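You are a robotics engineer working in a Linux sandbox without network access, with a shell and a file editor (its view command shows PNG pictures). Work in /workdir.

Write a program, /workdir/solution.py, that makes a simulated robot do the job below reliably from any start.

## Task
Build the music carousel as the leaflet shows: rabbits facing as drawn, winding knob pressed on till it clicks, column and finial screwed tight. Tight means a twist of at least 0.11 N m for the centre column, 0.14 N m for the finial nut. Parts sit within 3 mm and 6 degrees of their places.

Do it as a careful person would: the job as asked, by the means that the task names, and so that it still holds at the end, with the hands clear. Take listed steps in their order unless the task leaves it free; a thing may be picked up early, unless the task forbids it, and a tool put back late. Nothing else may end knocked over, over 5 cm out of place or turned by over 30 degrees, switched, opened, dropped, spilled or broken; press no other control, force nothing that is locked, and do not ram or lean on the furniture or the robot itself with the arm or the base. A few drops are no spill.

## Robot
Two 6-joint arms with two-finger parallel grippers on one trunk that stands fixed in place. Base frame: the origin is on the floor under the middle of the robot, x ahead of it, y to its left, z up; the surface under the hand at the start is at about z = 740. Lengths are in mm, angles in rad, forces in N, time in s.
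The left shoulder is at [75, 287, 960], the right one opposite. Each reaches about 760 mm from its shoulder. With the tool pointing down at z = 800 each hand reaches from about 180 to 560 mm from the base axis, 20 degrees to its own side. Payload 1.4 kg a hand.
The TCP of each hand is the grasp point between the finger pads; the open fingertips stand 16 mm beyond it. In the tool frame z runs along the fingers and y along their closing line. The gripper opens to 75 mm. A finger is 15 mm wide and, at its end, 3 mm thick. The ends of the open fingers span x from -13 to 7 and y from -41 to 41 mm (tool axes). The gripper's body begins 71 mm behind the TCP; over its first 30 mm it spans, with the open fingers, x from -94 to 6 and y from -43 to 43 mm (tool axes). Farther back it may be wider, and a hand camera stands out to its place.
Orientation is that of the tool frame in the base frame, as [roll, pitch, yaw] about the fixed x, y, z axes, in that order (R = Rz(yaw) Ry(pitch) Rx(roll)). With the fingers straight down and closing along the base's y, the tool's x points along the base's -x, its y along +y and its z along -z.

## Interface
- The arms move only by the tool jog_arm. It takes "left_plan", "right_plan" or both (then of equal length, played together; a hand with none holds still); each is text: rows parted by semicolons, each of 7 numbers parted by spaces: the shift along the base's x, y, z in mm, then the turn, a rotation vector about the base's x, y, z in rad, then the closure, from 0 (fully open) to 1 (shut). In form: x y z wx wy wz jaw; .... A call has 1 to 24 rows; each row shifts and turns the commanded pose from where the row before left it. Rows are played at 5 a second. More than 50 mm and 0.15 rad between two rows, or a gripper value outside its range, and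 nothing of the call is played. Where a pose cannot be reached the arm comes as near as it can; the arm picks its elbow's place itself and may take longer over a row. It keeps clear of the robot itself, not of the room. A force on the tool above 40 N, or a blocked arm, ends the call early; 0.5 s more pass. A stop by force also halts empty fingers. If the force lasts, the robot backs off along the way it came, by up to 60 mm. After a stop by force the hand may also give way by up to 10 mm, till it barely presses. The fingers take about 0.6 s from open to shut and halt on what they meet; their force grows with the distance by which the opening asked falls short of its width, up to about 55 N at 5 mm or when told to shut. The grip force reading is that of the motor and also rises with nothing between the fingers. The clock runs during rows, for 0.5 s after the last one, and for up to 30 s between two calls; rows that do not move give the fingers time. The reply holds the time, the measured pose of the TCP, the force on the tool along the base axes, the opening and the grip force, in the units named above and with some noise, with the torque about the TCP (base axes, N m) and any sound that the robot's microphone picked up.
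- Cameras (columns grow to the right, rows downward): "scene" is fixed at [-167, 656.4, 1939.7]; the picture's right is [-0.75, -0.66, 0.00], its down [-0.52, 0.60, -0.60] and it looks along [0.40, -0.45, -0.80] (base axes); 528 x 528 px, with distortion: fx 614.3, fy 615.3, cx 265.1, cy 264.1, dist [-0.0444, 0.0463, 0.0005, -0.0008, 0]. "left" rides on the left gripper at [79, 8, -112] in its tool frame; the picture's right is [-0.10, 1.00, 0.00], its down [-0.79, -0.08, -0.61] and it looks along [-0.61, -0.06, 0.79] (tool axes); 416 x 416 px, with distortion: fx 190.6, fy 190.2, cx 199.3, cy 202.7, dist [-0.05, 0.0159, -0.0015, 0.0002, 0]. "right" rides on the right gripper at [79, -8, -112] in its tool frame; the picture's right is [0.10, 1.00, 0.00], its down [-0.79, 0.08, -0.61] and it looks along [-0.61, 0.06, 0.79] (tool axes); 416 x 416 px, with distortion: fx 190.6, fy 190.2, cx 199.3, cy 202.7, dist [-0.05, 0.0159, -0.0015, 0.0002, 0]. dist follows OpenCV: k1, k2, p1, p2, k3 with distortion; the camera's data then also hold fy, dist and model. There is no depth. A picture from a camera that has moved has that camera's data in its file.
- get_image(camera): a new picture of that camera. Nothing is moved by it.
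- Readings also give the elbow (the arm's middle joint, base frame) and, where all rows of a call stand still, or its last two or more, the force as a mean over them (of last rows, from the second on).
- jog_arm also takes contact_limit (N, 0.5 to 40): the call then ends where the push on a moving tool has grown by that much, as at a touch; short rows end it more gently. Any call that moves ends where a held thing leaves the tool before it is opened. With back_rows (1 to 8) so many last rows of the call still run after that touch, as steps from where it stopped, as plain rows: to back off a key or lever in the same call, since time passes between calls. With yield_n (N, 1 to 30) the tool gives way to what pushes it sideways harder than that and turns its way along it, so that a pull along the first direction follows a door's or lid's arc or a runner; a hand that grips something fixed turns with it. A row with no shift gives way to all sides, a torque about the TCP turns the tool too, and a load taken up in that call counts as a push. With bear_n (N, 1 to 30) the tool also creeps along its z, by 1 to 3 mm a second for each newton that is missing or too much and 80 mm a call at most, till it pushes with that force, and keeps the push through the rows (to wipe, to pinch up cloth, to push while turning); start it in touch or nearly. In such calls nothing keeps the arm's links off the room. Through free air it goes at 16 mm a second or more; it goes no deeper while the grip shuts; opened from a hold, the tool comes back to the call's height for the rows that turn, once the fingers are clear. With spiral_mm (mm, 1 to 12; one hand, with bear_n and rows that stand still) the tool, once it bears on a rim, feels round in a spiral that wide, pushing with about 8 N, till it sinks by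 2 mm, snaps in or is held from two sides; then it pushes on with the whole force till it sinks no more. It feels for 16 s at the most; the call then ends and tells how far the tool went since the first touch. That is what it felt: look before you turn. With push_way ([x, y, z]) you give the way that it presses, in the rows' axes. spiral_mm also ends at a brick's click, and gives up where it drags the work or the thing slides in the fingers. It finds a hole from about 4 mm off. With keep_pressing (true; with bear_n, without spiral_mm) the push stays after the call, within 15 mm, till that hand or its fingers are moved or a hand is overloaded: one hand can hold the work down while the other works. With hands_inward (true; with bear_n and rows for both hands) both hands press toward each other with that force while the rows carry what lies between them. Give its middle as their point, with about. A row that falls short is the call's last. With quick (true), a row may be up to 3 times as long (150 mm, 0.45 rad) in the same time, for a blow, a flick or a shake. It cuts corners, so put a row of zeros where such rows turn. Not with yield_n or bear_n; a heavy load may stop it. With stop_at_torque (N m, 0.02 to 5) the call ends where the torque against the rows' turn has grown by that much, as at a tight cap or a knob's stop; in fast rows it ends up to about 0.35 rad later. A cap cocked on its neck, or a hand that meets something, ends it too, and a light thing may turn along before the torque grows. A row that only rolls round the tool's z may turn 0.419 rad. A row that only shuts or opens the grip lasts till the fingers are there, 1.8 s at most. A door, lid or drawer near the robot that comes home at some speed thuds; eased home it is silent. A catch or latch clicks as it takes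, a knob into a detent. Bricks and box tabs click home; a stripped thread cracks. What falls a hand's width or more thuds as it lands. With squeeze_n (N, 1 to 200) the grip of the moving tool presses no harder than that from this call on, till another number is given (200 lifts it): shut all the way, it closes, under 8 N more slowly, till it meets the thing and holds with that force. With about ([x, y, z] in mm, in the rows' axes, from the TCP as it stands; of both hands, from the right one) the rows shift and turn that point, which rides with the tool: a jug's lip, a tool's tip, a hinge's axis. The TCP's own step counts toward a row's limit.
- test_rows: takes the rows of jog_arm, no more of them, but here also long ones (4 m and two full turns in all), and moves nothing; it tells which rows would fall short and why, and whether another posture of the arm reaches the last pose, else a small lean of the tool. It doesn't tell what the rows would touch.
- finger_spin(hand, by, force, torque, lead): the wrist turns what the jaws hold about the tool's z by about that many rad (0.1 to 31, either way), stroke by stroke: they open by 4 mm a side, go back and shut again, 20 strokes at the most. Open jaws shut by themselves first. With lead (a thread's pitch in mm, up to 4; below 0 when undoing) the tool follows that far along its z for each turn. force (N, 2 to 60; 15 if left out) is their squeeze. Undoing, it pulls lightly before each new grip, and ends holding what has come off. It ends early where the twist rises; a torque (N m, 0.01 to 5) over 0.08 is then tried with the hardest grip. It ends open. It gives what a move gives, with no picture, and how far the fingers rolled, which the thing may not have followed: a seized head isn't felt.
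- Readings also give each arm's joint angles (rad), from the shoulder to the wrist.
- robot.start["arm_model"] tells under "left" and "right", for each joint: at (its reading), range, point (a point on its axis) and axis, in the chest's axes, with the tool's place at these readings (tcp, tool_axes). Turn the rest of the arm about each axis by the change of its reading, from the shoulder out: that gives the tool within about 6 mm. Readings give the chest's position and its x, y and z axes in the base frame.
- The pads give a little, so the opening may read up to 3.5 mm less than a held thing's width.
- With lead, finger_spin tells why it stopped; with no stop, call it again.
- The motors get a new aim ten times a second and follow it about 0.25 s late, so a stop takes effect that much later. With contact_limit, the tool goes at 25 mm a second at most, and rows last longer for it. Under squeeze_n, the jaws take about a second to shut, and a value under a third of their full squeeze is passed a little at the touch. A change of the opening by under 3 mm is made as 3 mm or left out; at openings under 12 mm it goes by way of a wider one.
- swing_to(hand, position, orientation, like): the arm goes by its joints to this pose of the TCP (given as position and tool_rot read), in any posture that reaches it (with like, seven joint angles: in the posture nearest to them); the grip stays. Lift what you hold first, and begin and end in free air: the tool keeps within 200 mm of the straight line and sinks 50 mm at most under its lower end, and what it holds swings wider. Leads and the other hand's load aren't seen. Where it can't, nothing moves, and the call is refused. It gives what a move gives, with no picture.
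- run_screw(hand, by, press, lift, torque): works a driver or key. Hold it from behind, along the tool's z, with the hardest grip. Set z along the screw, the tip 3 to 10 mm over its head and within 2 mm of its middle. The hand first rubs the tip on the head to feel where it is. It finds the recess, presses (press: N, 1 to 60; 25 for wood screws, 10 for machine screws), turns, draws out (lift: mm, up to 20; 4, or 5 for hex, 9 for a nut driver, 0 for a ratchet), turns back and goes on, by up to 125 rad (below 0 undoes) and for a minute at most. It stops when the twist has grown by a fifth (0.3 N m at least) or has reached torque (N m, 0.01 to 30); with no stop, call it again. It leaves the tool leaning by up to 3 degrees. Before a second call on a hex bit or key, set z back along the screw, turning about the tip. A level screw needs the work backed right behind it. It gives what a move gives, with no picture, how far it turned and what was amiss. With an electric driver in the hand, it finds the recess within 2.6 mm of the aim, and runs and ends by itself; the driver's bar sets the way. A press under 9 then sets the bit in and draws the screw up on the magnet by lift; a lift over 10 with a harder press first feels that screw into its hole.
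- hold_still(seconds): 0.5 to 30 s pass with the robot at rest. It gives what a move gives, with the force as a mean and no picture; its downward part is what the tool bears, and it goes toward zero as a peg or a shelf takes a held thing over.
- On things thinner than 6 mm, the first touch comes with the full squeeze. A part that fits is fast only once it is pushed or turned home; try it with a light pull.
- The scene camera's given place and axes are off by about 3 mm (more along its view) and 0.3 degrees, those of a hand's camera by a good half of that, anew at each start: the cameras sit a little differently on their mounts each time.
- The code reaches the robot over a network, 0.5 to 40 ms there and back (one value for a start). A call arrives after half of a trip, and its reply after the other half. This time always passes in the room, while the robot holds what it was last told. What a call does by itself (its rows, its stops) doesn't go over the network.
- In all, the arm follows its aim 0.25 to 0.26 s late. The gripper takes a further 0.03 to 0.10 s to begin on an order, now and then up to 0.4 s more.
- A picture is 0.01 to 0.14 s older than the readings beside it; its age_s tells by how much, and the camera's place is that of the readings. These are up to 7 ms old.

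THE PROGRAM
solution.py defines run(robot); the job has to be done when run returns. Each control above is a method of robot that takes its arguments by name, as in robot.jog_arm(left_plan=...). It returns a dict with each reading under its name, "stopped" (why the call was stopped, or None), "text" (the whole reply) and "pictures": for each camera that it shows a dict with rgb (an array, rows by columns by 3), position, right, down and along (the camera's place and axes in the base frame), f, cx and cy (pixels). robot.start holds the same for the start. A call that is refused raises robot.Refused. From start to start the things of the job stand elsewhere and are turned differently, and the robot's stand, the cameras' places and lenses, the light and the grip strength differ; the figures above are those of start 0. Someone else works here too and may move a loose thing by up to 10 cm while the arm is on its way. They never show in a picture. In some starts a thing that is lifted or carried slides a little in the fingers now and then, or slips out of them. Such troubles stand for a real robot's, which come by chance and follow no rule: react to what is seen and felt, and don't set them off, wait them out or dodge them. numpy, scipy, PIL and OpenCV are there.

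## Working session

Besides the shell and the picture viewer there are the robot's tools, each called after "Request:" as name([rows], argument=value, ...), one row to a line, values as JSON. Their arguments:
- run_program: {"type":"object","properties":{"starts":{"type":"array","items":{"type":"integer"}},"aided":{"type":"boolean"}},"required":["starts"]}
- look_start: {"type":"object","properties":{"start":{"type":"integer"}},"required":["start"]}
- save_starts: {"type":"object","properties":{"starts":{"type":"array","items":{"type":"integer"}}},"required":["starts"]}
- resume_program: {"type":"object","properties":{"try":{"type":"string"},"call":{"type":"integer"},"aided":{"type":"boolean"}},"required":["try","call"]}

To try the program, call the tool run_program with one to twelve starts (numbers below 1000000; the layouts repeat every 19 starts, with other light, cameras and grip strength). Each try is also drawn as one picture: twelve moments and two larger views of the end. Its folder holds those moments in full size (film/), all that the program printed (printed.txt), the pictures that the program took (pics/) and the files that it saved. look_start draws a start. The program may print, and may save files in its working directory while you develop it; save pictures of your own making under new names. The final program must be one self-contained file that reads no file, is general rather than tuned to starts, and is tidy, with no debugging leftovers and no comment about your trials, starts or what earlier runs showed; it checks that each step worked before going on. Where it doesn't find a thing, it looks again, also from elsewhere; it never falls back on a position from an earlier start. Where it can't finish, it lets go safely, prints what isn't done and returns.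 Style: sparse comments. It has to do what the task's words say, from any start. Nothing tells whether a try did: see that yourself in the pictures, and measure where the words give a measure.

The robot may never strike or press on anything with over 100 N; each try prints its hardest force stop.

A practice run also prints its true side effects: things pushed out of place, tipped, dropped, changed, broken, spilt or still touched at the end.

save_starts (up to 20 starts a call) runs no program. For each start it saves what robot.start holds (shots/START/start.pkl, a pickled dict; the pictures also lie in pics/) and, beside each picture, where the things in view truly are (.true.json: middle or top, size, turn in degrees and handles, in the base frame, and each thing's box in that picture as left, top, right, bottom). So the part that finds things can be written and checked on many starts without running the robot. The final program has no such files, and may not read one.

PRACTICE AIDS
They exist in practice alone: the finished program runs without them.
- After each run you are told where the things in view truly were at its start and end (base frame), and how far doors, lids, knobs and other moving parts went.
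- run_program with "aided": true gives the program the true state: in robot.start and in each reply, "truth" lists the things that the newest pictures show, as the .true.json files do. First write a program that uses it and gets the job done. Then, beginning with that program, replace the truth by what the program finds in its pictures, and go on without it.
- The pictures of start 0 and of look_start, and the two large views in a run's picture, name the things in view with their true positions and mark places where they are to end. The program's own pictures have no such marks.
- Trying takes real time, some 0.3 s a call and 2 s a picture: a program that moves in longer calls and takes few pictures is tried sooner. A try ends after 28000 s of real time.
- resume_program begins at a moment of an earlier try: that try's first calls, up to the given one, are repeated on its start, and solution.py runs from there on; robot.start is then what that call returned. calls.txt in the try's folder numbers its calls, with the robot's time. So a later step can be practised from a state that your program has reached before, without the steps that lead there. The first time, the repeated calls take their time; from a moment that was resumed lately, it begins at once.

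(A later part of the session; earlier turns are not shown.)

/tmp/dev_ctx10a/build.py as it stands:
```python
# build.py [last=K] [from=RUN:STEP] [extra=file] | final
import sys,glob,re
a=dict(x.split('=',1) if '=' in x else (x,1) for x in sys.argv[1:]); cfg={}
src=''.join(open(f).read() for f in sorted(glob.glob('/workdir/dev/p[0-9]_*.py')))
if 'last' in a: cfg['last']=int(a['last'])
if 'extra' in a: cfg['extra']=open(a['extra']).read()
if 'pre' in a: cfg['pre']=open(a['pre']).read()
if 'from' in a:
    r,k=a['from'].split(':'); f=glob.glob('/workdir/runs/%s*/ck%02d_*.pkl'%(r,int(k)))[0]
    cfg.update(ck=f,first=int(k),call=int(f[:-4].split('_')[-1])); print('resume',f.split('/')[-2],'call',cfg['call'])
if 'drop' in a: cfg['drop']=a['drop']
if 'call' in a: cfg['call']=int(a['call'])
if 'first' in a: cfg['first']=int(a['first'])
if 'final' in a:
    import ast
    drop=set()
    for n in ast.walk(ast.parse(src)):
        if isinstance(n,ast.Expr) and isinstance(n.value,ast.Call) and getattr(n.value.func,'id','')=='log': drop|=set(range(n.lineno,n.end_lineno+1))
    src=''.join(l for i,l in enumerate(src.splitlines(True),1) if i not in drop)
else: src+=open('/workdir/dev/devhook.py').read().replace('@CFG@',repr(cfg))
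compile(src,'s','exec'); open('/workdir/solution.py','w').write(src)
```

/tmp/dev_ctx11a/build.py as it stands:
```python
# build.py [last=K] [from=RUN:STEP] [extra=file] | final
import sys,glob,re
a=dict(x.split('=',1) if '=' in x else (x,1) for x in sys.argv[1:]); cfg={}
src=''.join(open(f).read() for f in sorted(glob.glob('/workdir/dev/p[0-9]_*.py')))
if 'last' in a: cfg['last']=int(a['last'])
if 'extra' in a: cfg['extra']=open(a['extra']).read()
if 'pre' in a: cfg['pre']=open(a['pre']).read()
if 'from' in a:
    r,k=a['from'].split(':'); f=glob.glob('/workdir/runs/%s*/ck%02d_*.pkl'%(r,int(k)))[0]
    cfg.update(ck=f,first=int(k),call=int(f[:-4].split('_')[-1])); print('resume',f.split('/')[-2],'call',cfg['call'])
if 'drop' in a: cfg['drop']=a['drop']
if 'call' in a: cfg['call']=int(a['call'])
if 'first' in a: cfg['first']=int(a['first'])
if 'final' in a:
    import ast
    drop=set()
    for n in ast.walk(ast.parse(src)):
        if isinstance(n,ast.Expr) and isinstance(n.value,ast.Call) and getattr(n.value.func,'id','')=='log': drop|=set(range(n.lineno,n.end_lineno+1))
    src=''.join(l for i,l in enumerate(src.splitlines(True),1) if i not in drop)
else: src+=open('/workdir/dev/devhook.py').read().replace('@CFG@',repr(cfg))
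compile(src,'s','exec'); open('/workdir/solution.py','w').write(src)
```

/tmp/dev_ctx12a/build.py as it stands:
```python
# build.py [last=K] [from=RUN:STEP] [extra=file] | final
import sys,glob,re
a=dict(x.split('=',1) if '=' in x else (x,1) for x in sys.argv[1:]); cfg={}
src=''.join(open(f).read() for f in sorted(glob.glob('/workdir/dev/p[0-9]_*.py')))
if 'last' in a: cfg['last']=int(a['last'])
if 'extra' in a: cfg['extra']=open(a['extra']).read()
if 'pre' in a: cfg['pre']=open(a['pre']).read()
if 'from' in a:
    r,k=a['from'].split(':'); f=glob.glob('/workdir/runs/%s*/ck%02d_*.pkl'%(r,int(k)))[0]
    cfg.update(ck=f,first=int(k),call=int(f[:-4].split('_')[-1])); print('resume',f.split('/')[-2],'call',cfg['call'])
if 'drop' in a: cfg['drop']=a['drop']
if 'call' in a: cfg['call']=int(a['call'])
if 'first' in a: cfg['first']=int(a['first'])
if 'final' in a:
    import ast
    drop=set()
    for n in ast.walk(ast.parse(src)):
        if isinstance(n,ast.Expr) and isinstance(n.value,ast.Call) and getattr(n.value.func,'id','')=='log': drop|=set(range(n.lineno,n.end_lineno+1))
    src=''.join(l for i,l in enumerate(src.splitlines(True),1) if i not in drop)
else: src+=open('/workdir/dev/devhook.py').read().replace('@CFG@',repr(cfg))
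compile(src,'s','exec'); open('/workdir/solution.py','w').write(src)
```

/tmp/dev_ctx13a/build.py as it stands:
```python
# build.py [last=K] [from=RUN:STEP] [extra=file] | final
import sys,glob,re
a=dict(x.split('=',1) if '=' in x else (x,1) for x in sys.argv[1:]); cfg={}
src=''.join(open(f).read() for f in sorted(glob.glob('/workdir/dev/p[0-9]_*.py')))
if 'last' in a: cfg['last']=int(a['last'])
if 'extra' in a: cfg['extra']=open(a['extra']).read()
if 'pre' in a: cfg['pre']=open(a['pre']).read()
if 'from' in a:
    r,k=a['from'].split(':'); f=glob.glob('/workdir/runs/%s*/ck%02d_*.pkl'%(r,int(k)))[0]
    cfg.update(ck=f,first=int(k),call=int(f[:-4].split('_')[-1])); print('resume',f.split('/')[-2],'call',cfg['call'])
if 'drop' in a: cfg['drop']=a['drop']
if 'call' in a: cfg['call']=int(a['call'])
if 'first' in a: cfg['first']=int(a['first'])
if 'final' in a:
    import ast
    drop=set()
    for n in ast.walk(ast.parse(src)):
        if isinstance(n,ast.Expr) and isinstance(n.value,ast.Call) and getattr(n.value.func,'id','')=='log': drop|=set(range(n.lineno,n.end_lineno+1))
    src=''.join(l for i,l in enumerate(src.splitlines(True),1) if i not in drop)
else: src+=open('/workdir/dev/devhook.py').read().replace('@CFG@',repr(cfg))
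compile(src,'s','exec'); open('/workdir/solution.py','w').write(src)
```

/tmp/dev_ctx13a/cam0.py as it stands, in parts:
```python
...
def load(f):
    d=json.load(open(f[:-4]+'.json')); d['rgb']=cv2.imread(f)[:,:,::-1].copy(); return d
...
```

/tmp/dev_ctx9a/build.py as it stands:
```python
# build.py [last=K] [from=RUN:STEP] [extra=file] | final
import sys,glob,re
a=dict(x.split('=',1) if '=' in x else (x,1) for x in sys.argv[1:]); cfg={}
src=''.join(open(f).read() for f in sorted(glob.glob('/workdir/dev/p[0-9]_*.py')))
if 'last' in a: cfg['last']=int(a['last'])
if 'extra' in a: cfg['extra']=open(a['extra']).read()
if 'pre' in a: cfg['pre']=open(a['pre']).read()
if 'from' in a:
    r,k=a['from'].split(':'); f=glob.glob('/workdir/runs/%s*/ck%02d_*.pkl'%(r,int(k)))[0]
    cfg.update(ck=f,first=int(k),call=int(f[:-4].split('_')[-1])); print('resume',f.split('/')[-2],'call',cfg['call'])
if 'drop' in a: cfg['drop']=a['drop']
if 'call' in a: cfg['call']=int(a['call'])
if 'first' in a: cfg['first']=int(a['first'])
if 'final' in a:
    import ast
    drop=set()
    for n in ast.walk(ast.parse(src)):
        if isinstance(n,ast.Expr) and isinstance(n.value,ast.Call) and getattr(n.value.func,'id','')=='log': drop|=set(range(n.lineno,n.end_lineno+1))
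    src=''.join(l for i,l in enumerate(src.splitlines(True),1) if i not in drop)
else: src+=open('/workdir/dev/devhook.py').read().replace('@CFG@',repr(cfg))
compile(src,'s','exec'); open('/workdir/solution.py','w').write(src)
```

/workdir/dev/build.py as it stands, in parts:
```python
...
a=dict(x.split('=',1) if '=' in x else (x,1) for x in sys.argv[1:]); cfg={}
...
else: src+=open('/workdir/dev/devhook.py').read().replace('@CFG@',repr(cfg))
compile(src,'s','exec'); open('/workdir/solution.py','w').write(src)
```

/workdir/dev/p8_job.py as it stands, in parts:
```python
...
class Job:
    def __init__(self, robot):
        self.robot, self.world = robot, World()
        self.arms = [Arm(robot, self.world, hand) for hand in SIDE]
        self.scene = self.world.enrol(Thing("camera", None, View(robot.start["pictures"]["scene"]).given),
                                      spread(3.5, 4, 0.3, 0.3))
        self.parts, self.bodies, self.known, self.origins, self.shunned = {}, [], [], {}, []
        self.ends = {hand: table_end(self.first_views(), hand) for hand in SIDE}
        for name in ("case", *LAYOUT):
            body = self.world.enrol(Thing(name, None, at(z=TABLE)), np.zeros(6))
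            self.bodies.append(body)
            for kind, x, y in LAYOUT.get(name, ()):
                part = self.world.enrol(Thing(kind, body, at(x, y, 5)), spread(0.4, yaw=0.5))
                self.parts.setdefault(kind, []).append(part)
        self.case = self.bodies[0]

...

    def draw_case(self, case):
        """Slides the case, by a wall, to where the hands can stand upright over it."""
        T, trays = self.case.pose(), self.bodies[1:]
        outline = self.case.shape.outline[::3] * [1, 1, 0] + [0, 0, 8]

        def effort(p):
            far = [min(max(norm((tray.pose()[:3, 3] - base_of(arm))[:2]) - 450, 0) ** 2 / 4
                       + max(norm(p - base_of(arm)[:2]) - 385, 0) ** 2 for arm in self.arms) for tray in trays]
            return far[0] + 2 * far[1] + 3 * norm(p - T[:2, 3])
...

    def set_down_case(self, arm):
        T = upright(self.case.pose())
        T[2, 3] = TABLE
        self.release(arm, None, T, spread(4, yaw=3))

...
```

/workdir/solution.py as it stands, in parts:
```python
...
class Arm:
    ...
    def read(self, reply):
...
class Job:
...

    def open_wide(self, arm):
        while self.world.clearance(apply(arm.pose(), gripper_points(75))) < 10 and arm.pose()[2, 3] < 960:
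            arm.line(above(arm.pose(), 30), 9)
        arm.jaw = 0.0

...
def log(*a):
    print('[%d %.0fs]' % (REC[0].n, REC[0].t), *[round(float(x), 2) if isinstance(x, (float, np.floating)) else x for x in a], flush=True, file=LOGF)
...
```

```bash
cd /workdir; python dev/build.py final && cp solution.py /tmp/final_c.py && python - <<'E'
import ast,re,collections
src=open('/workdir/solution.py').read(); t=ast.parse(src)
print(len(src.splitlines()),max(map(len,src.splitlines())),'log(' in src.replace('np.log(',''),'\n\n\n\n' in src, 'open(' in src.replace('open_wide(',''))
loads=collections.Counter(n.id for n in ast.walk(t) if isinstance(n,ast.Name) and isinstance(n.ctx,ast.Load))
attrs=collections.Counter(n.attr for n in ast.walk(t) if isinstance(n,ast.Attribute) and isinstance(n.ctx,ast.Load))
for n in ast.walk(t):
    if isinstance(n,(ast.FunctionDef,ast.ClassDef)) and not loads[n.name] and not attrs[n.name] and not n.name.startswith('__'): print('unused def',n.name)
    if isinstance(n,ast.Attribute) and isinstance(n.ctx,ast.Store) and not attrs[n.attr]: print('unused attr',n.attr)
    if isinstance(n,ast.FunctionDef):
        l={m.id for m in ast.walk(n) if isinstance(m,ast.Name) and isinstance(m.ctx,ast.Load)}
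        for m in {m.id for m in ast.walk(n) if isinstance(m,ast.Name) and isinstance(m.ctx,ast.Store)}|{a.arg for a in n.args.args}:
            if m not in l and m not in('_','self'): print('unused local',n.name,m)
for n in t.body:
    if isinstance(n,ast.Assign):
        for m in ast.walk(n):
            if isinstance(m,ast.Name) and isinstance(m.ctx,ast.Store) and not loads[m.id]: print('unused global',m.id)
import builtins
stores={n.id for n in ast.walk(t) if isinstance(n,ast.Name) and not isinstance(n.ctx,ast.Load)}|{n.name for n in ast.walk(t) if isinstance(n,(ast.FunctionDef,ast.ClassDef,ast.ExceptHandler))}|{a.arg for a in ast.walk(t) if isinstance(a,ast.arg)}|{(a.asname or a.name) for a in ast.walk(t) if isinstance(a,ast.alias)}
print('undefined',[k for k in loads if k not in stores and not hasattr(builtins,k)])
E
grep -n "#" solution.py | grep -v "^[0-9]*:# ----" | cut -c1-170
```

```text
1977 119 False False False
unused def run
unused local draw_case case
unused attr __dict__
undefined []
14:PLATFORM = (155.0, 905.0)  # the front and the top of the robot's own body
233:# What lies where on each tray.
301:# A finger's sections in the tool frame: z, x of the back edge, y of the inner and of the outer face.
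741:# How a part may come to lean or lie when it has fallen.
982:# The true joint angles differ from the readings by a fixed part, a wandering part, flex under weight, backlash,
983:# and parts that grow with the first three joints' angles and near full stretch.
1166:# How a part is held: its width there, where the fingers close, how low their tips go, and how hard they press.
1174:# How a part that lies on its side is held, best first: its width there, and how far along it.
1181:# How far above its seat a part first meets it, and above which height it isn't down.
1187:# Where a part is aimed, try after try: ahead, to the left and turned.
1289:    # -------- moving about
1352:    # -------- seeing
1436:    # -------- taking hold
1546:    # -------- fitting a part
1750:    # -------- putting things right
1959:        yield self.mount, canopy, deck, at(*SPINDLE, 92, 3 * DEG)  # the finial drags it back as it comes tight
```

```bash
cd /workdir && python - <<'E'
import sys,re
s=open('dev/p8_job.py').read()
i=s.index("    def draw_case(self, case):"); j=s.index("    def set_down_case")
s=s[:i]+s[i:j].replace("self.case","case")+s[j:]
open('dev/p8_job.py','w').write(s)
E
python dev/build.py final && cp solution.py /tmp/final_c.py && sed -n '/def draw_case/,/def set_down_case/p' solution.py
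```

```text
    def draw_case(self, case):
        """Slides the case, by a wall, to where the hands can stand upright over it."""
        T, trays = case.pose(), self.bodies[1:]
        outline = case.shape.outline[::3] * [1, 1, 0] + [0, 0, 8]

        def effort(p):
            far = [min(max(norm((tray.pose()[:3, 3] - base_of(arm))[:2]) - 450, 0) ** 2 / 4
                       + max(norm(p - base_of(arm)[:2]) - 385, 0) ** 2 for arm in self.arms) for tray in trays]
            return far[0] + 2 * far[1] + 3 * norm(p - T[:2, 3])
        spots = [np.array([x, y]) for x in np.arange(335, 470, 15) for y in T[1, 3] + np.arange(-120, 121, 10)]
        for spot in sorted(spots, key=effort):
            if effort(spot) > effort(T[:2, 3]) - 1500:
                return
            if all(self.world.clearance(apply(at(*(spot + u * (T[:2, 3] - spot)), TABLE, yaw_of(T)), outline)
                                        + [0, 0, 2], [case]) > 9 for u in (0, 0.2, 0.4, 0.6)):
                break
        goal = Thing("seat", None, at(*spot, TABLE, yaw_of(T)))
        way = self.choose(case, T, [goal], 40)
        arm, hold = way.arm, way.hold
        if not arm:
            raise Trouble("the case is out of reach")
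        self.take(case, way)
        arm.touching = True
        arm.line(goal.pose() @ hold, 12)
        beyond = np.clip(gap(goal.pose() @ hold, arm.pose())[:2], -25, 25)
        arm.line(at(*beyond) @ goal.pose() @ hold, 8)
        self.set_down_case(arm)
        arm.line(above(arm.pose(), 70), 14)
        self.look(arm)

    def set_down_case(self, arm):
```

Request:
run_program(starts=[169,170,172,173,174,176,177,178,179,180,181,184])

```text
start 169: the program ran to its end; ended at 1239 s after 794 calls; force stops 0; side effects: none; picture: runs/039_start169/film.png
truly, at the start (base frame, mm): music box case middle [546.0, 37.0, 785.0], turned -97.0 degrees; clockwork movement middle [371.0, 242.0, 773.0], turned -96.0 degrees; small gear middle [385.0, 316.0, 752.0], turned -96.0 degrees; large gear middle [399.0, 400.0, 752.0], turned -96.0 degrees; carousel deck middle [554.0, 388.0, 756.0], turned -96.0 degrees; carousel turntable middle [591.0, -206.0, 754.0], turned -89.0 degrees; little tree middle [496.0, 233.0, 769.0], turned -96.0 degrees; little tree middle [566.0, 225.0, 769.0], turned -96.0 degrees; wooden rabbit middle [470.0, -178.0, 768.0], turned -89.0 degrees; brass pole middle [406.0, -179.0, 779.0], turned -89.0 degrees; wooden rabbit middle [472.0, -243.0, 768.0], turned -89.0 degrees; brass pole middle [407.0, -234.0, 779.0], turned -89.0 degrees; wooden rabbit middle [473.0, -308.0, 768.0], turned -89.0 degrees; brass pole middle [408.0, -289.0, 779.0], turned -89.0 degrees; wooden rabbit middle [474.0, -373.0, 768.0], turned -89.0 degrees; brass pole middle [409.0, -344.0, 779.0], turned -89.0 degrees
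truly, at the end (base frame, mm): music box case middle [345.0, -16.0, 785.0], turned -92.0 degrees; carousel deck middle [345.0, -16.0, 789.0], turned -92.0 degrees; carousel turntable middle [345.0, -36.0, 809.0], turned -91.0 degrees; little tree middle [366.0, 57.0, 813.0], turned -123.0 degrees; little tree middle [402.0, 34.0, 813.0], turned -123.0 degrees; striped canopy middle [344.0, -36.0, 887.0], turned -92.0 degrees; winding knob middle [319.0, 43.0, 801.0], turned 177.0 degrees; centre column middle [344.0, -36.0, 867.0], turned -33.0 degrees; finial nut middle [344.0, -36.0, 918.0], turned -78.0 degrees; right carousel tray middle [518.0, -292.0, 748.0], turned -89.0 degrees
The carousel is built.

start 170: the program ran to its end; ended at 1200 s after 760 calls; force stops 0; side effects: none; picture: runs/039_start170/film.png
truly, at the start (base frame, mm): music box case middle [530.0, 14.0, 785.0], turned -89.0 degrees; clockwork movement middle [377.0, 243.0, 773.0], turned -96.0 degrees; small gear middle [390.0, 317.0, 752.0], turned -96.0 degrees; large gear middle [404.0, 401.0, 752.0], turned -96.0 degrees; carousel deck middle [559.0, 389.0, 756.0], turned -96.0 degrees; carousel turntable middle [589.0, -213.0, 754.0], turned -89.0 degrees; little tree middle [571.0, 227.0, 769.0], turned -96.0 degrees; wooden rabbit middle [469.0, -185.0, 768.0], turned -89.0 degrees; brass pole middle [404.0, -187.0, 779.0], turned -89.0 degrees; wooden rabbit middle [470.0, -250.0, 768.0], turned -89.0 degrees; brass pole middle [405.0, -242.0, 779.0], turned -89.0 degrees; wooden rabbit middle [472.0, -315.0, 768.0], turned -89.0 degrees; brass pole middle [406.0, -297.0, 779.0], turned -89.0 degrees; wooden rabbit middle [473.0, -380.0, 768.0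], turned -89.0 degrees; brass pole middle [407.0, -352.0, 779.0], turned -89.0 degrees; striped canopy middle [593.0, -358.0, 762.0], turned -89.0 degrees
truly, at the end (base frame, mm): music box case middle [352.0, -4.0, 785.0], turned -84.0 degrees; carousel deck middle [352.0, -4.0, 789.0], turned -84.0 degrees; carousel turntable middle [355.0, -24.0, 809.0], turned -84.0 degrees; little tree middle [363.0, 71.0, 813.0], turned -114.0 degrees; little tree middle [401.0, 53.0, 813.0], turned -114.0 degrees; wooden rabbit middle [319.0, -27.0, 829.0], turned -84.0 degrees; brass pole middle [393.0, -55.0, 840.0], turned -73.0 degrees; wooden rabbit middle [358.0, -60.0, 829.0], turned 6.0 degrees; brass pole middle [385.0, 14.0, 840.0], turned -73.0 degrees; wooden rabbit middle [390.0, -21.0, 829.0], turned 96.0 degrees; brass pole middle [317.0, 7.0, 840.0], turned -40.0 degrees; brass pole middle [324.0, -62.0, 840.0], turned -98.0 degrees; striped canopy middle [354.0, -23.0, 887.0], turned -85.0 degrees; winding knob middle [317.0, 51.0, 801.0], turned -174.0 degrees; centre column middle [354.0, -24.0, 867.0], turned -25.0 degrees; finial nut middle [354.0, -24.0, 918.0], turned -31.0 degrees
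The carousel is built.

start 172: the program ran to its end; ended at 1219 s after 751 calls; force stops 0; side effects: none; picture: runs/039_start172/film.png
truly, at the start (base frame, mm): music box case middle [525.0, 95.0, 785.0], turned -83.0 degrees; clockwork movement middle [399.0, 280.0, 773.0], turned -89.0 degrees; small gear middle [402.0, 355.0, 752.0], turned -89.0 degrees; large gear middle [405.0, 440.0, 752.0], turned -89.0 degrees; carousel deck middle [560.0, 449.0, 756.0], turned -89.0 degrees; carousel turntable middle [590.0, -180.0, 754.0], turned -90.0 degrees; little tree middle [524.0, 288.0, 769.0], turned -89.0 degrees; little tree middle [594.0, 290.0, 769.0], turned -89.0 degrees; wooden rabbit middle [470.0, -150.0, 768.0], turned -90.0 degrees; brass pole middle [405.0, -150.0, 779.0], turned -90.0 degrees; wooden rabbit middle [470.0, -215.0, 768.0], turned -90.0 degrees; brass pole middle [405.0, -205.0, 779.0], turned -90.0 degrees; wooden rabbit middle [470.0, -280.0, 768.0], turned -90.0 degrees; brass pole middle [405.0, -260.0, 779.0], turned -90.0 degrees; wooden rabbit middle [470.0, -345.0, 768.0], turned -90.0 degrees; brass pole middle [405.0, -315.0, 779.0], turned -90.0 degrees
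truly, at the end (base frame, mm): music box case middle [354.0, 2.0, 785.0], turned -76.0 degrees; carousel deck middle [354.0, 2.0, 789.0], turned -76.0 degrees; carousel turntable middle [359.0, -17.0, 809.0], turned -75.0 degrees; little tree middle [354.0, 77.0, 813.0], turned -135.0 degrees; little tree middle [395.0, 65.0, 813.0], turned -106.0 degrees; striped canopy middle [359.0, -17.0, 887.0], turned -76.0 degrees; winding knob middle [312.0, 52.0, 801.0], turned -166.0 degrees; centre column middle [359.0, -18.0, 867.0], turned -46.0 degrees; finial nut middle [359.0, -18.0, 918.0], turned -111.0 degrees; right carousel tray middle [515.0, -265.0, 748.0], turned -90.0 degrees
The carousel is built.

start 173: the program ran to its end; ended at 1328 s after 831 calls; force stops 0; side effects: none; picture: runs/039_start173/film.png
truly, at the start (base frame, mm): music box case middle [530.0, 33.0, 785.0], turned -91.0 degrees; clockwork movement middle [356.0, 254.0, 773.0], turned -103.0 degrees; small gear middle [378.0, 326.0, 752.0], turned -103.0 degrees; large gear middle [402.0, 408.0, 752.0], turned -103.0 degrees; carousel deck middle [554.0, 378.0, 756.0], turned -103.0 degrees; carousel turntable middle [596.0, -237.0, 754.0], turned -92.0 degrees; little tree middle [479.0, 231.0, 769.0], turned -103.0 degrees; little tree middle [547.0, 215.0, 769.0], turned -103.0 degrees; wooden rabbit middle [477.0, -203.0, 768.0], turned -92.0 degrees; brass pole middle [412.0, -201.0, 779.0], turned -92.0 degrees; wooden rabbit middle [475.0, -268.0, 768.0], turned -92.0 degrees; brass pole middle [410.0, -256.0, 779.0], turned -92.0 degrees; wooden rabbit middle [473.0, -333.0, 768.0], turned -92.0 degrees; brass pole middle [409.0, -311.0,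 779.0], turned -92.0 degrees; wooden rabbit middle [471.0, -398.0, 768.0], turned -92.0 degrees; brass pole middle [407.0, -366.0, 779.0], turned -92.0 degrees
truly, at the end (base frame, mm): music box case middle [375.0, -10.0, 785.0], turned -79.0 degrees; carousel deck middle [375.0, -10.0, 789.0], turned -79.0 degrees; carousel turntable middle [379.0, -29.0, 809.0], turned -78.0 degrees; little tree middle [380.0, 66.0, 813.0], turned -138.0 degrees; little tree middle [420.0, 51.0, 813.0], turned -139.0 degrees; wooden rabbit middle [344.0, -37.0, 829.0], turned -78.0 degrees; brass pole middle [420.0, -56.0, 840.0], turned -91.0 degrees; wooden rabbit middle [386.0, -65.0, 829.0], turned 13.0 degrees; brass pole middle [405.0, 11.0, 840.0], turned -67.0 degrees; wooden rabbit middle [414.0, -22.0, 829.0], turned 102.0 degrees; brass pole middle [338.0, -3.0, 840.0], turned -65.0 degrees; wooden rabbit middle [372.0, 6.0, 829.0], turned -167.0 degrees; brass pole middle [352.0, -71.0, 840.0], turned -90.0 degrees; striped canopy middle [379.0, -30.0, 887.0], turned -79.0 degrees; winding knob middle [337.0, 42.0, 801.0], turned -169.0 degrees; centre column middle [378.0, -29.0, 867.0], turned -19.0 degrees
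The carousel is built.

start 174: the program ran to its end; ended at 1174 s after 742 calls; force stops 0; side effects: none; picture: runs/039_start174/film.png
truly, at the start (base frame, mm): music box case middle [525.0, 40.0, 785.0], turned -94.0 degrees; clockwork movement middle [381.0, 210.0, 773.0], turned -83.0 degrees; small gear middle [377.0, 285.0, 752.0], turned -83.0 degrees; large gear middle [372.0, 370.0, 752.0], turned -83.0 degrees; carousel deck middle [525.0, 393.0, 756.0], turned -83.0 degrees; carousel turntable middle [590.0, -230.0, 754.0], turned -90.0 degrees; little tree middle [505.0, 230.0, 769.0], turned -83.0 degrees; little tree middle [574.0, 238.0, 769.0], turned -83.0 degrees; wooden rabbit middle [470.0, -200.0, 768.0], turned -90.0 degrees; brass pole middle [405.0, -200.0, 779.0], turned -90.0 degrees; wooden rabbit middle [470.0, -265.0, 768.0], turned -90.0 degrees; brass pole middle [405.0, -255.0, 779.0], turned -90.0 degrees; wooden rabbit middle [470.0, -330.0, 768.0], turned -90.0 degrees; brass pole middle [405.0, -310.0, 779.0], turned -90.0 degrees; wooden rabbit middle [470.0, -395.0, 768.0], turned -90.0 degrees; brass pole middle [405.0, -365.0, 779.0], turned -90.0 degrees
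truly, at the end (base frame, mm): music box case middle [342.0, -5.0, 785.0], turned -88.0 degrees; carousel deck middle [341.0, -5.0, 789.0], turned -87.0 degrees; carousel turntable middle [342.0, -25.0, 809.0], turned -89.0 degrees; little tree middle [356.0, 70.0, 813.0], turned -118.0 degrees; little tree middle [394.0, 49.0, 813.0], turned -121.0 degrees; wooden rabbit middle [306.0, -25.0, 829.0], turned -89.0 degrees; brass pole middle [308.0, -60.0, 840.0], turned -43.0 degrees; striped canopy middle [343.0, -25.0, 887.0], turned -87.0 degrees; winding knob middle [311.0, 52.0, 802.0], turned -148.0 degrees; centre column middle [343.0, -25.0, 867.0], turned -28.0 degrees; finial nut middle [343.0, -25.0, 918.0], turned -81.0 degrees; right carousel tray middle [515.0, -315.0, 748.0], turned -90.0 degrees
The carousel is built.

start 176: the program ran to its end; ended at 6872 s after 2125 calls; force stops 0; side effects: none; picture: runs/039_start176/film.png
truly, at the start (base frame, mm): music box case middle [560.0, 14.0, 785.0], turned -103.0 degrees; clockwork movement middle [387.0, 236.0, 773.0], turned -93.0 degrees; small gear middle [397.0, 311.0, 752.0], turned -93.0 degrees; large gear middle [407.0, 395.0, 752.0], turned -93.0 degrees; carousel deck middle [562.0, 391.0, 756.0], turned -93.0 degrees; carousel turntable middle [582.0, -225.0, 754.0], turned -89.0 degrees; little tree middle [512.0, 233.0, 769.0], turned -93.0 degrees; little tree middle [582.0, 229.0, 769.0], turned -93.0 degrees; wooden rabbit middle [462.0, -196.0, 768.0], turned -89.0 degrees; brass pole middle [397.0, -197.0, 779.0], turned -89.0 degrees; wooden rabbit middle [463.0, -261.0, 768.0], turned -89.0 degrees; brass pole middle [397.0, -252.0, 779.0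], turned -89.0 degrees; wooden rabbit middle [463.0, -326.0, 768.0], turned -89.0 degrees; brass pole middle [398.0, -307.0, 779.0], turned -89.0 degrees; wooden rabbit middle [464.0, -391.0, 768.0], turned -89.0 degrees; brass pole middle [399.0, -362.0, 779.0], turned -89.0 degrees
truly, at the end (base frame, mm): music box case middle [355.0, -8.0, 785.0], turned -99.0 degrees; carousel deck middle [355.0, -8.0, 789.0], turned -99.0 degrees; carousel turntable middle [352.0, -28.0, 809.0], turned -100.0 degrees; little tree middle [384.0, 63.0, 813.0], turned -128.0 degrees; little tree middle [418.0, 35.0, 813.0], turned -128.0 degrees; wooden rabbit middle [317.0, -21.0, 829.0], turned -100.0 degrees; brass pole middle [397.0, -197.0, 779.0], turned -89.0 degrees; wooden rabbit middle [346.0, -63.0, 829.0], turned -10.0 degrees; brass pole middle [397.0, -252.0, 779.0], turned -89.0 degrees; wooden rabbit middle [206.0, -59.0, 745.0], turned 23.0 degrees; brass pole middle [398.0, -307.0, 779.0], turned -89.0 degrees; wooden rabbit middle [464.0, -391.0, 768.0], turned -89.0 degrees; brass pole middle [399.0, -362.0, 779.0], turned -89.0 degrees; striped canopy middle [584.0, -370.0, 762.0], turned -89.0 degrees; winding knob middle [335.0, 54.0, 801.0], turned -160.0 degrees; centre column middle [352.0, -28.0, 867.0], turned -9.0 degrees
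Stopped: the rabbit isn't where it was. Not done: rabbit, rabbit, pole, pole, pole, pole, canopy, finial.

start 177: the program ran to its end; ended at 1204 s after 756 calls; force stops 0; side effects: none; picture: runs/039_start177/film.png
truly, at the start (base frame, mm): music box case middle [560.0, 25.0, 785.0], turned -78.0 degrees; clockwork movement middle [392.0, 207.0, 773.0], turned -90.0 degrees; small gear middle [397.0, 282.0, 752.0], turned -90.0 degrees; large gear middle [403.0, 367.0, 752.0], turned -90.0 degrees; carousel deck middle [558.0, 371.0, 756.0], turned -90.0 degrees; carousel turntable middle [590.0, -230.0, 754.0], turned -90.0 degrees; little tree middle [517.0, 211.0, 769.0], turned -90.0 degrees; little tree middle [587.0, 211.0, 769.0], turned -90.0 degrees; wooden rabbit middle [470.0, -200.0, 768.0], turned -90.0 degrees; brass pole middle [405.0, -200.0, 779.0], turned -90.0 degrees; wooden rabbit middle [470.0, -265.0, 768.0], turned -90.0 degrees; brass pole middle [405.0, -255.0, 779.0], turned -90.0 degrees; wooden rabbit middle [470.0, -330.0, 768.0], turned -90.0 degrees; brass pole middle [405.0, -310.0, 779.0], turned -90.0 degrees; wooden rabbit middle [470.0, -395.0, 768.0], turned -90.0 degrees; brass pole middle [405.0, -365.0, 779.0], turned -90.0 degrees
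truly, at the end (base frame, mm): music box case middle [353.0, -3.0, 785.0], turned -73.0 degrees; carousel deck middle [353.0, -3.0, 789.0], turned -73.0 degrees; carousel turntable middle [359.0, -22.0, 809.0], turned -72.0 degrees; little tree middle [348.0, 73.0, 813.0], turned -133.0 degrees; little tree middle [389.0, 63.0, 813.0], turned -105.0 degrees; brass pole middle [336.0, -66.0, 840.0], turned -86.0 degrees; striped canopy middle [358.0, -23.0, 887.0], turned -74.0 degrees; winding knob middle [309.0, 45.0, 801.0], turned -166.0 degrees; centre column middle [359.0, -22.0, 867.0], turned -12.0 degrees; finial nut middle [359.0, -22.0, 918.0], turned -55.0 degrees; right carousel tray middle [514.0, -315.0, 748.0], turned -90.0 degrees
The carousel is built.

start 178: the program ran to its end; ended at 1344 s after 865 calls; force stops 0; side effects: none; picture: runs/039_start178/film.png
truly, at the start (base frame, mm): music box case middle [552.0, 13.0, 785.0], turned -80.0 degrees; clockwork movement middle [402.0, 236.0, 773.0], turned -92.0 degrees; small gear middle [409.0, 310.0, 752.0], turned -92.0 degrees; large gear middle [417.0, 395.0, 752.0], turned -92.0 degrees; carousel deck middle [573.0, 395.0, 756.0], turned -92.0 degrees; carousel turntable middle [587.0, -221.0, 754.0], turned -88.0 degrees; little tree middle [527.0, 236.0, 769.0], turned -92.0 degrees; little tree middle [597.0, 234.0, 769.0], turned -92.0 degrees; wooden rabbit middle [465.0, -196.0, 768.0], turned -88.0 degrees; brass pole middle [401.0, -199.0, 779.0], turned -88.0 degrees; wooden rabbit middle [468.0, -261.0, 768.0], turned -88.0 degrees; brass pole middle [403.0, -254.0, 779.0], turned -88.0 degrees; wooden rabbit middle [471.0, -326.0, 768.0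], turned -88.0 degrees; brass pole middle [405.0, -309.0, 779.0], turned -88.0 degrees; wooden rabbit middle [473.0, -391.0, 768.0], turned -88.0 degrees; brass pole middle [407.0, -364.0, 779.0], turned -88.0 degrees
truly, at the end (base frame, mm): music box case middle [361.0, -1.0, 785.0], turned -76.0 degrees; carousel deck middle [360.0, -1.0, 789.0], turned -76.0 degrees; carousel turntable middle [366.0, -20.0, 809.0], turned -75.0 degrees; little tree middle [359.0, 75.0, 813.0], turned -136.0 degrees; little tree middle [400.0, 63.0, 813.0], turned -137.0 degrees; wooden rabbit middle [331.0, -29.0, 829.0], turned -75.0 degrees; brass pole middle [408.0, -45.0, 840.0], turned -64.0 degrees; wooden rabbit middle [375.0, -55.0, 829.0], turned 15.0 degrees; brass pole middle [391.0, 22.0, 840.0], turned -63.0 degrees; wooden rabbit middle [401.0, -12.0, 829.0], turned 105.0 degrees; brass pole middle [324.0, 4.0, 840.0], turned -31.0 degrees; wooden rabbit middle [357.0, 15.0, 829.0], turned -165.0 degrees; brass pole middle [341.0, -63.0, 840.0], turned -90.0 degrees; striped canopy middle [365.0, -21.0, 887.0], turned -64.0 degrees; winding knob middle [318.0, 49.0, 801.0], turned -166.0 degrees; centre column middle [365.0, -21.0, 867.0], turned -15.0 degrees
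The carousel is built.

start 179: the program ran to its end; ended at 1250 s after 807 calls; force stops 0; side effects: none; picture: runs/039_start179/film.png
truly, at the start (base frame, mm): music box case middle [448.0, -322.0, 785.0], turned -74.0 degrees; clockwork movement middle [343.0, -99.0, 773.0], turned -89.0 degrees; small gear middle [346.0, -24.0, 752.0], turned -89.0 degrees; large gear middle [349.0, 61.0, 752.0], turned -89.0 degrees; carousel deck middle [504.0, 70.0, 756.0], turned -89.0 degrees; carousel turntable middle [533.0, -555.0, 754.0], turned -88.0 degrees; little tree middle [467.0, -91.0, 769.0], turned -89.0 degrees; little tree middle [537.0, -90.0, 769.0], turned -89.0 degrees; wooden rabbit middle [412.0, -528.0, 768.0], turned -88.0 degrees; brass pole middle [347.0, -530.0, 779.0], turned -88.0 degrees; wooden rabbit middle [414.0, -593.0, 768.0], turned -88.0 degrees; brass pole middle [349.0, -585.0, 779.0], turned -88.0 degrees; wooden rabbit middle [416.0, -658.0, 768.0], turned -88.0 degrees; brass pole middle [350.0, -640.0, 779.0], turned -88.0 degrees; wooden rabbit middle [417.0, -723.0, 768.0], turned -88.0 degrees; brass pole middle [352.0, -695.0, 779.0], turned -88.0 degrees
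truly, at the end (base frame, mm): music box case middle [448.0, -322.0, 785.0], turned -74.0 degrees; clockwork movement middle [405.0, -274.0, 776.0], turned -74.0 degrees; small gear middle [424.0, -299.0, 773.0], turned -74.0 degrees; large gear middle [453.0, -341.0, 773.0], turned -75.0 degrees; carousel deck middle [447.0, -322.0, 789.0], turned -74.0 degrees; carousel turntable middle [453.0, -341.0, 809.0], turned -74.0 degrees; little tree middle [445.0, -246.0, 813.0], turned -105.0 degrees; little tree middle [486.0, -257.0, 813.0], turned -104.0 degrees; wooden rabbit middle [418.0, -350.0, 829.0], turned -74.0 degrees; brass pole middle [496.0, -365.0, 840.0], turned -61.0 degrees; wooden rabbit middle [462.0, -376.0, 829.0], turned 16.0 degrees; brass pole middle [410.0, -317.0, 840.0], turned -1.0 degrees; brass pole middle [429.0, -384.0, 840.0], turned -59.0 degrees; striped canopy middle [453.0, -342.0, 887.0], turned -76.0 degrees; winding knob middle [405.0, -274.0, 801.0], turned 132.0 degrees; finial nut middle [453.0, -341.0, 918.0], turned -44.0 degrees
The carousel is built.

start 180: the program ran to its end; ended at 1245 s after 801 calls; force stops 0; side effects: none; picture: runs/039_start180/film.png
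truly, at the start (base frame, mm): music box case middle [538.0, 32.0, 785.0], turned -86.0 degrees; clockwork movement middle [397.0, 209.0, 773.0], turned -91.0 degrees; small gear middle [403.0, 284.0, 752.0], turned -91.0 degrees; large gear middle [410.0, 369.0, 752.0], turned -91.0 degrees; carousel deck middle [565.0, 371.0, 756.0], turned -91.0 degrees; carousel turntable middle [592.0, -220.0, 754.0], turned -89.0 degrees; little tree middle [522.0, 212.0, 769.0], turned -91.0 degrees; little tree middle [592.0, 211.0, 769.0], turned -91.0 degrees; wooden rabbit middle [471.0, -192.0, 768.0], turned -89.0 degrees; brass pole middle [406.0, -193.0, 779.0], turned -89.0 degrees; wooden rabbit middle [472.0, -257.0, 768.0], turned -89.0 degrees; brass pole middle [407.0, -248.0, 779.0], turned -89.0 degrees; wooden rabbit middle [473.0, -322.0, 768.0], turned -89.0 degrees; brass pole middle [408.0, -303.0, 779.0], turned -89.0 degrees; wooden rabbit middle [474.0, -387.0, 768.0], turned -89.0 degrees; brass pole middle [408.0, -358.0, 779.0], turned -89.0 degrees
truly, at the end (base frame, mm): music box case middle [354.0, 5.0, 785.0], turned -86.0 degrees; carousel deck middle [354.0, 5.0, 789.0], turned -86.0 degrees; carousel turntable middle [356.0, -15.0, 809.0], turned -84.0 degrees; little tree middle [366.0, 80.0, 813.0], turned -116.0 degrees; little tree middle [405.0, 61.0, 813.0], turned -116.0 degrees; wooden rabbit middle [320.0, -18.0, 829.0], turned -84.0 degrees; brass pole middle [393.0, -46.0, 840.0], turned -71.0 degrees; wooden rabbit middle [359.0, -51.0, 829.0], turned 6.0 degrees; brass pole middle [387.0, 23.0, 840.0], turned -39.0 degrees; brass pole middle [318.0, 16.0, 840.0], turned -39.0 degrees; wooden rabbit middle [352.0, 21.0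, 829.0], turned -174.0 degrees; brass pole middle [325.0, -53.0, 840.0], turned -97.0 degrees; striped canopy middle [356.0, -15.0, 887.0], turned -92.0 degrees; winding knob middle [321.0, 61.0, 801.0], turned -146.0 degrees; centre column middle [355.0, -15.0, 867.0], turned -27.0 degrees; finial nut middle [355.0, -15.0, 918.0], turned -123.0 degrees
The carousel is built.

start 181: the program ran to its end; ended at 1228 s after 741 calls; force stops 0; side effects: none; picture: runs/039_start181/film.png
truly, at the start (base frame, mm): music box case middle [525.0, 5.0, 785.0], turned -90.0 degrees; clockwork movement middle [353.0, 224.0, 773.0], turned -104.0 degrees; small gear middle [375.0, 295.0, 752.0], turned -104.0 degrees; large gear middle [400.0, 377.0, 752.0], turned -104.0 degrees; carousel deck middle [552.0, 345.0, 756.0], turned -104.0 degrees; carousel turntable middle [582.0, -222.0, 754.0], turned -90.0 degrees; little tree middle [475.0, 199.0, 769.0], turned -104.0 degrees; little tree middle [543.0, 182.0, 769.0], turned -104.0 degrees; wooden rabbit middle [462.0, -191.0, 768.0], turned -90.0 degrees; brass pole middle [397.0, -191.0, 779.0], turned -90.0 degrees; wooden rabbit middle [462.0, -256.0, 768.0], turned -90.0 degrees; brass pole middle [397.0, -246.0, 779.0], turned -90.0 degrees; wooden rabbit middle [461.0, -321.0, 768.0], turned -90.0 degrees; brass pole middle [396.0, -301.0, 779.0], turned -90.0 degrees; wooden rabbit middle [461.0, -386.0, 768.0], turned -90.0 degrees; brass pole middle [396.0, -356.0, 779.0], turned -90.0 degrees
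truly, at the end (base frame, mm): music box case middle [359.0, -13.0, 785.0], turned -81.0 degrees; carousel deck middle [358.0, -13.0, 789.0], turned -81.0 degrees; carousel turntable middle [362.0, -33.0, 809.0], turned -81.0 degrees; little tree middle [364.0, 63.0, 813.0], turned -137.0 degrees; little tree middle [404.0, 47.0, 813.0], turned -111.0 degrees; wooden rabbit middle [326.0, -38.0, 829.0], turned -81.0 degrees; brass pole middle [391.0, 7.0, 840.0], turned -69.0 degrees; brass pole middle [322.0, -4.0, 840.0], turned -36.0 degrees; wooden rabbit middle [356.0, 3.0, 829.0], turned -171.0 degrees; striped canopy middle [361.0, -32.0, 887.0], turned -78.0 degrees; winding knob middle [321.0, 40.0, 801.0], turned -171.0 degrees; centre column middle [362.0, -32.0, 867.0], turned -21.0 degrees; finial nut middle [362.0, -32.0, 918.0], turned -116.0 degrees; right carousel tray middle [507.0, -307.0, 748.0], turned -90.0 degrees
The carousel is built.

start 184: the program ran to its end; ended at 1167 s after 757 calls; force stops 0; side effects: none; picture: runs/039_start184/film.png
truly, at the start (base frame, mm): music box case middle [433.0, -323.0, 785.0], turned -103.0 degrees; clockwork movement middle [329.0, -98.0, 773.0], turned -94.0 degrees; small gear middle [339.0, -23.0, 752.0], turned -94.0 degrees; large gear middle [350.0, 61.0, 752.0], turned -94.0 degrees; carousel deck middle [505.0, 55.0, 756.0], turned -94.0 degrees; carousel turntable middle [536.0, -565.0, 754.0], turned -89.0 degrees; little tree middle [454.0, -101.0, 769.0], turned -94.0 degrees; little tree middle [524.0, -106.0, 769.0], turned -94.0 degrees; wooden rabbit middle [415.0, -537.0, 768.0], turned -89.0 degrees; brass pole middle [350.0, -539.0, 779.0],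 turned -89.0 degrees; wooden rabbit middle [416.0, -602.0, 768.0], turned -89.0 degrees; brass pole middle [351.0, -594.0, 779.0], turned -89.0 degrees; wooden rabbit middle [418.0, -667.0, 768.0], turned -89.0 degrees; brass pole middle [352.0, -649.0, 779.0], turned -89.0 degrees; wooden rabbit middle [419.0, -732.0, 768.0], turned -89.0 degrees; brass pole middle [353.0, -703.0, 779.0], turned -89.0 degrees
truly, at the end (base frame, mm): music box case middle [434.0, -324.0, 785.0], turned -103.0 degrees; clockwork movement middle [420.0, -261.0, 776.0], turned -102.0 degrees; small gear middle [424.0, -292.0, 773.0], turned -100.0 degrees; large gear middle [430.0, -343.0, 773.0], turned -104.0 degrees; carousel deck middle [434.0, -324.0, 789.0], turned -103.0 degrees; carousel turntable middle [430.0, -343.0, 809.0], turned -103.0 degrees; little tree middle [469.0, -256.0, 813.0], turned -103.0 degrees; little tree middle [500.0, -286.0, 813.0], turned -104.0 degrees; wooden rabbit middle [395.0, -334.0, 829.0], turned -104.0 degrees; brass pole middle [455.0, -385.0, 840.0], turned -55.0 degrees; wooden rabbit middle [421.0, -377.0, 829.0], turned -14.0 degrees; brass pole middle [471.0, -317.0, 840.0], turned -25.0 degrees; wooden rabbit middle [465.0, -352.0, 829.0], turned 77.0 degrees; brass pole middle [404.0, -301.0, 840.0], turned -22.0 degrees; wooden rabbit middle [438.0, -308.0, 829.0], turned 166.0 degrees; brass pole middle [388.0, -369.0, 840.0], turned -55.0 degrees
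The carousel is built.
```

```bash
cd /workdir; cmp solution.py /tmp/final_c.py && echo same; cp /tmp/final_c.py dev/final_039.txt; ls runs/039_start176 runs/039_start176/film; ls runs/039_start176/pics | wc -l; sed -n '395,400p' runs/039_start176/calls.txt; ls runs/039_start176/pics | sed -n '1,4p;$p'
```

```text
same
runs/039_start176:
calls.txt
film
film.png
pics
printed.txt
solution.py

runs/039_start176/film:
00_0s.png
01_106s.png
02_259s.png
03_685s.png
04_1057s.png
05_1652s.png
06_2528s.png
07_3109s.png
08_3843s.png
09_4636s.png
10_5691s.png
11_6872s.png
1622
395 611.6 s jog_arm
396 617.0 s jog_arm
397 617.7 s jog_arm
398 618.6 s jog_arm
399 618.7 s get_image
400 621.0 s jog_arm
000_left.json
000_left.png
000_right.json
000_right.png
997_right.png
```

View /workdir/runs/039_start176/film.png

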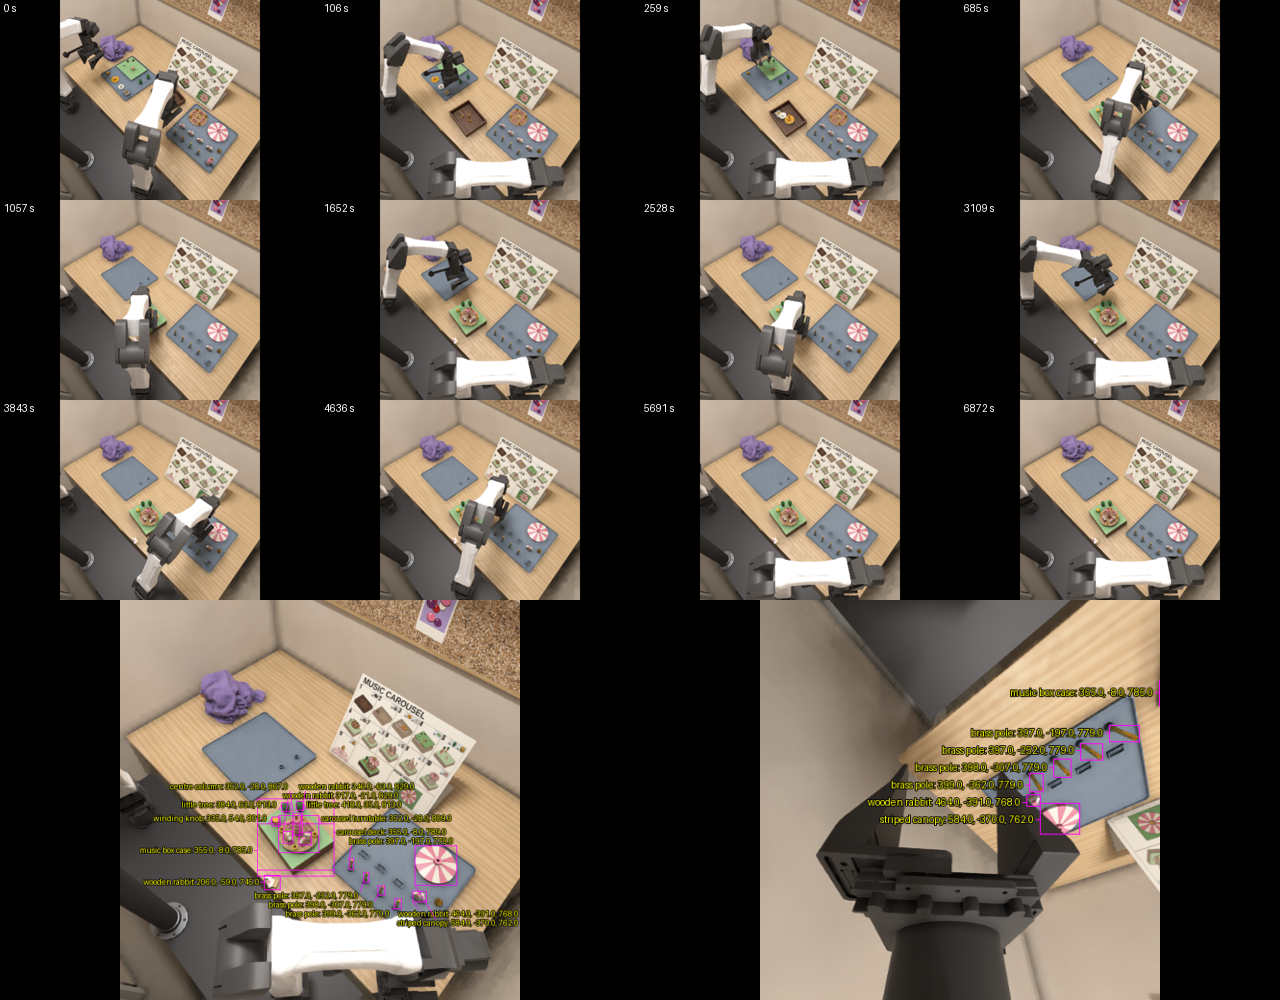

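```bash
cd /workdir && awk '$1>=440 && $1<=520 {printf "%s:%s:%s ", $1,$2,substr($4,1,3)}' runs/039_start176/calls.txt; echo; python - <<'E'
import cv2,glob,numpy as np,json
d='/workdir/runs/039_start176/pics/'
fs=sorted((f for f in glob.glob(d+'*.png') if 444<=int(f.split('/')[-1].split('_')[0])<=492),key=lambda f:int(f.split('/')[-1].split('_')[0]))
ims=[]
for f in fs[:24]:
    a=cv2.imread(f)
    if 'scene' not in f: a=a[::-1,::-1][110:400,63:353]
    a=cv2.resize(a,(260,260)); n=f.split('/')[-1][:-4]; p=json.load(open(f[:-4]+'.json'))['position']
    cv2.putText(a,n+' '+str(np.round(p).astype(int)),(4,16),0,0.45,(0,255,255),1); ims.append(a)
while len(ims)%6: ims.append(ims[0]*0)
cv2.imwrite('/workdir/v/a.png',np.vstack([np.hstack(ims[i:i+6]) for i in range(0,len(ims),6)]))
E
```

```text
440:690.5:jog 441:692.2:jog 442:692.2:get 443:694.2:jog 444:694.2:get 445:696.2:jog 446:697.1:jog 447:698.0:jog 448:698.0:get 449:700.6:jog 450:700.6:get 451:703.1:jog 452:703.2:get 453:710.1:jog 454:711.2:jog 455:711.2:get 456:713.3:jog 457:714.2:jog 458:715.2:jog 459:715.2:get 460:716.9:jog 461:717.9:jog 462:718.8:jog 463:718.8:get 464:722.0:jog 465:722.0:get 466:723.7:jog 467:724.9:jog 468:726.8:jog 469:726.8:get 470:733.4:jog 471:738.5:jog 472:738.5:get 473:740.4:jog 474:741.9:jog 475:741.9:get 476:743.5:jog 477:744.4:jog 478:745.3:jog 479:745.3:get 480:746.8:jog 481:746.9:get 482:749.0:jog 483:749.0:get 484:751.1:jog 485:751.1:get 486:757.6:jog 487:758.5:jog 488:758.6:get 489:761.0:jog 490:761.9:jog 491:762.0:get 492:765.2:jog 493:765.3:get 494:767.2:jog 495:768.3:jog 496:770.2:jog 497:770.3:get 498:777.1:jog 499:778.4:jog 500:778.5:get 501:780.3:jog 502:782.0:jog 503:782.9:jog 504:782.9:get 505:785.0:jog 506:785.0:get 507:787.1:jog 508:787.1:get 509:792.9:jog 510:794.0:jog 511:796.0:jog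 512:799.4:jog 513:799.4:get 514:803.6:jog 515:803.6:get 516:809.7:jog 517:809.8:get 518:814.0:jog 519:814.0:get 520:818.2:jog 
```

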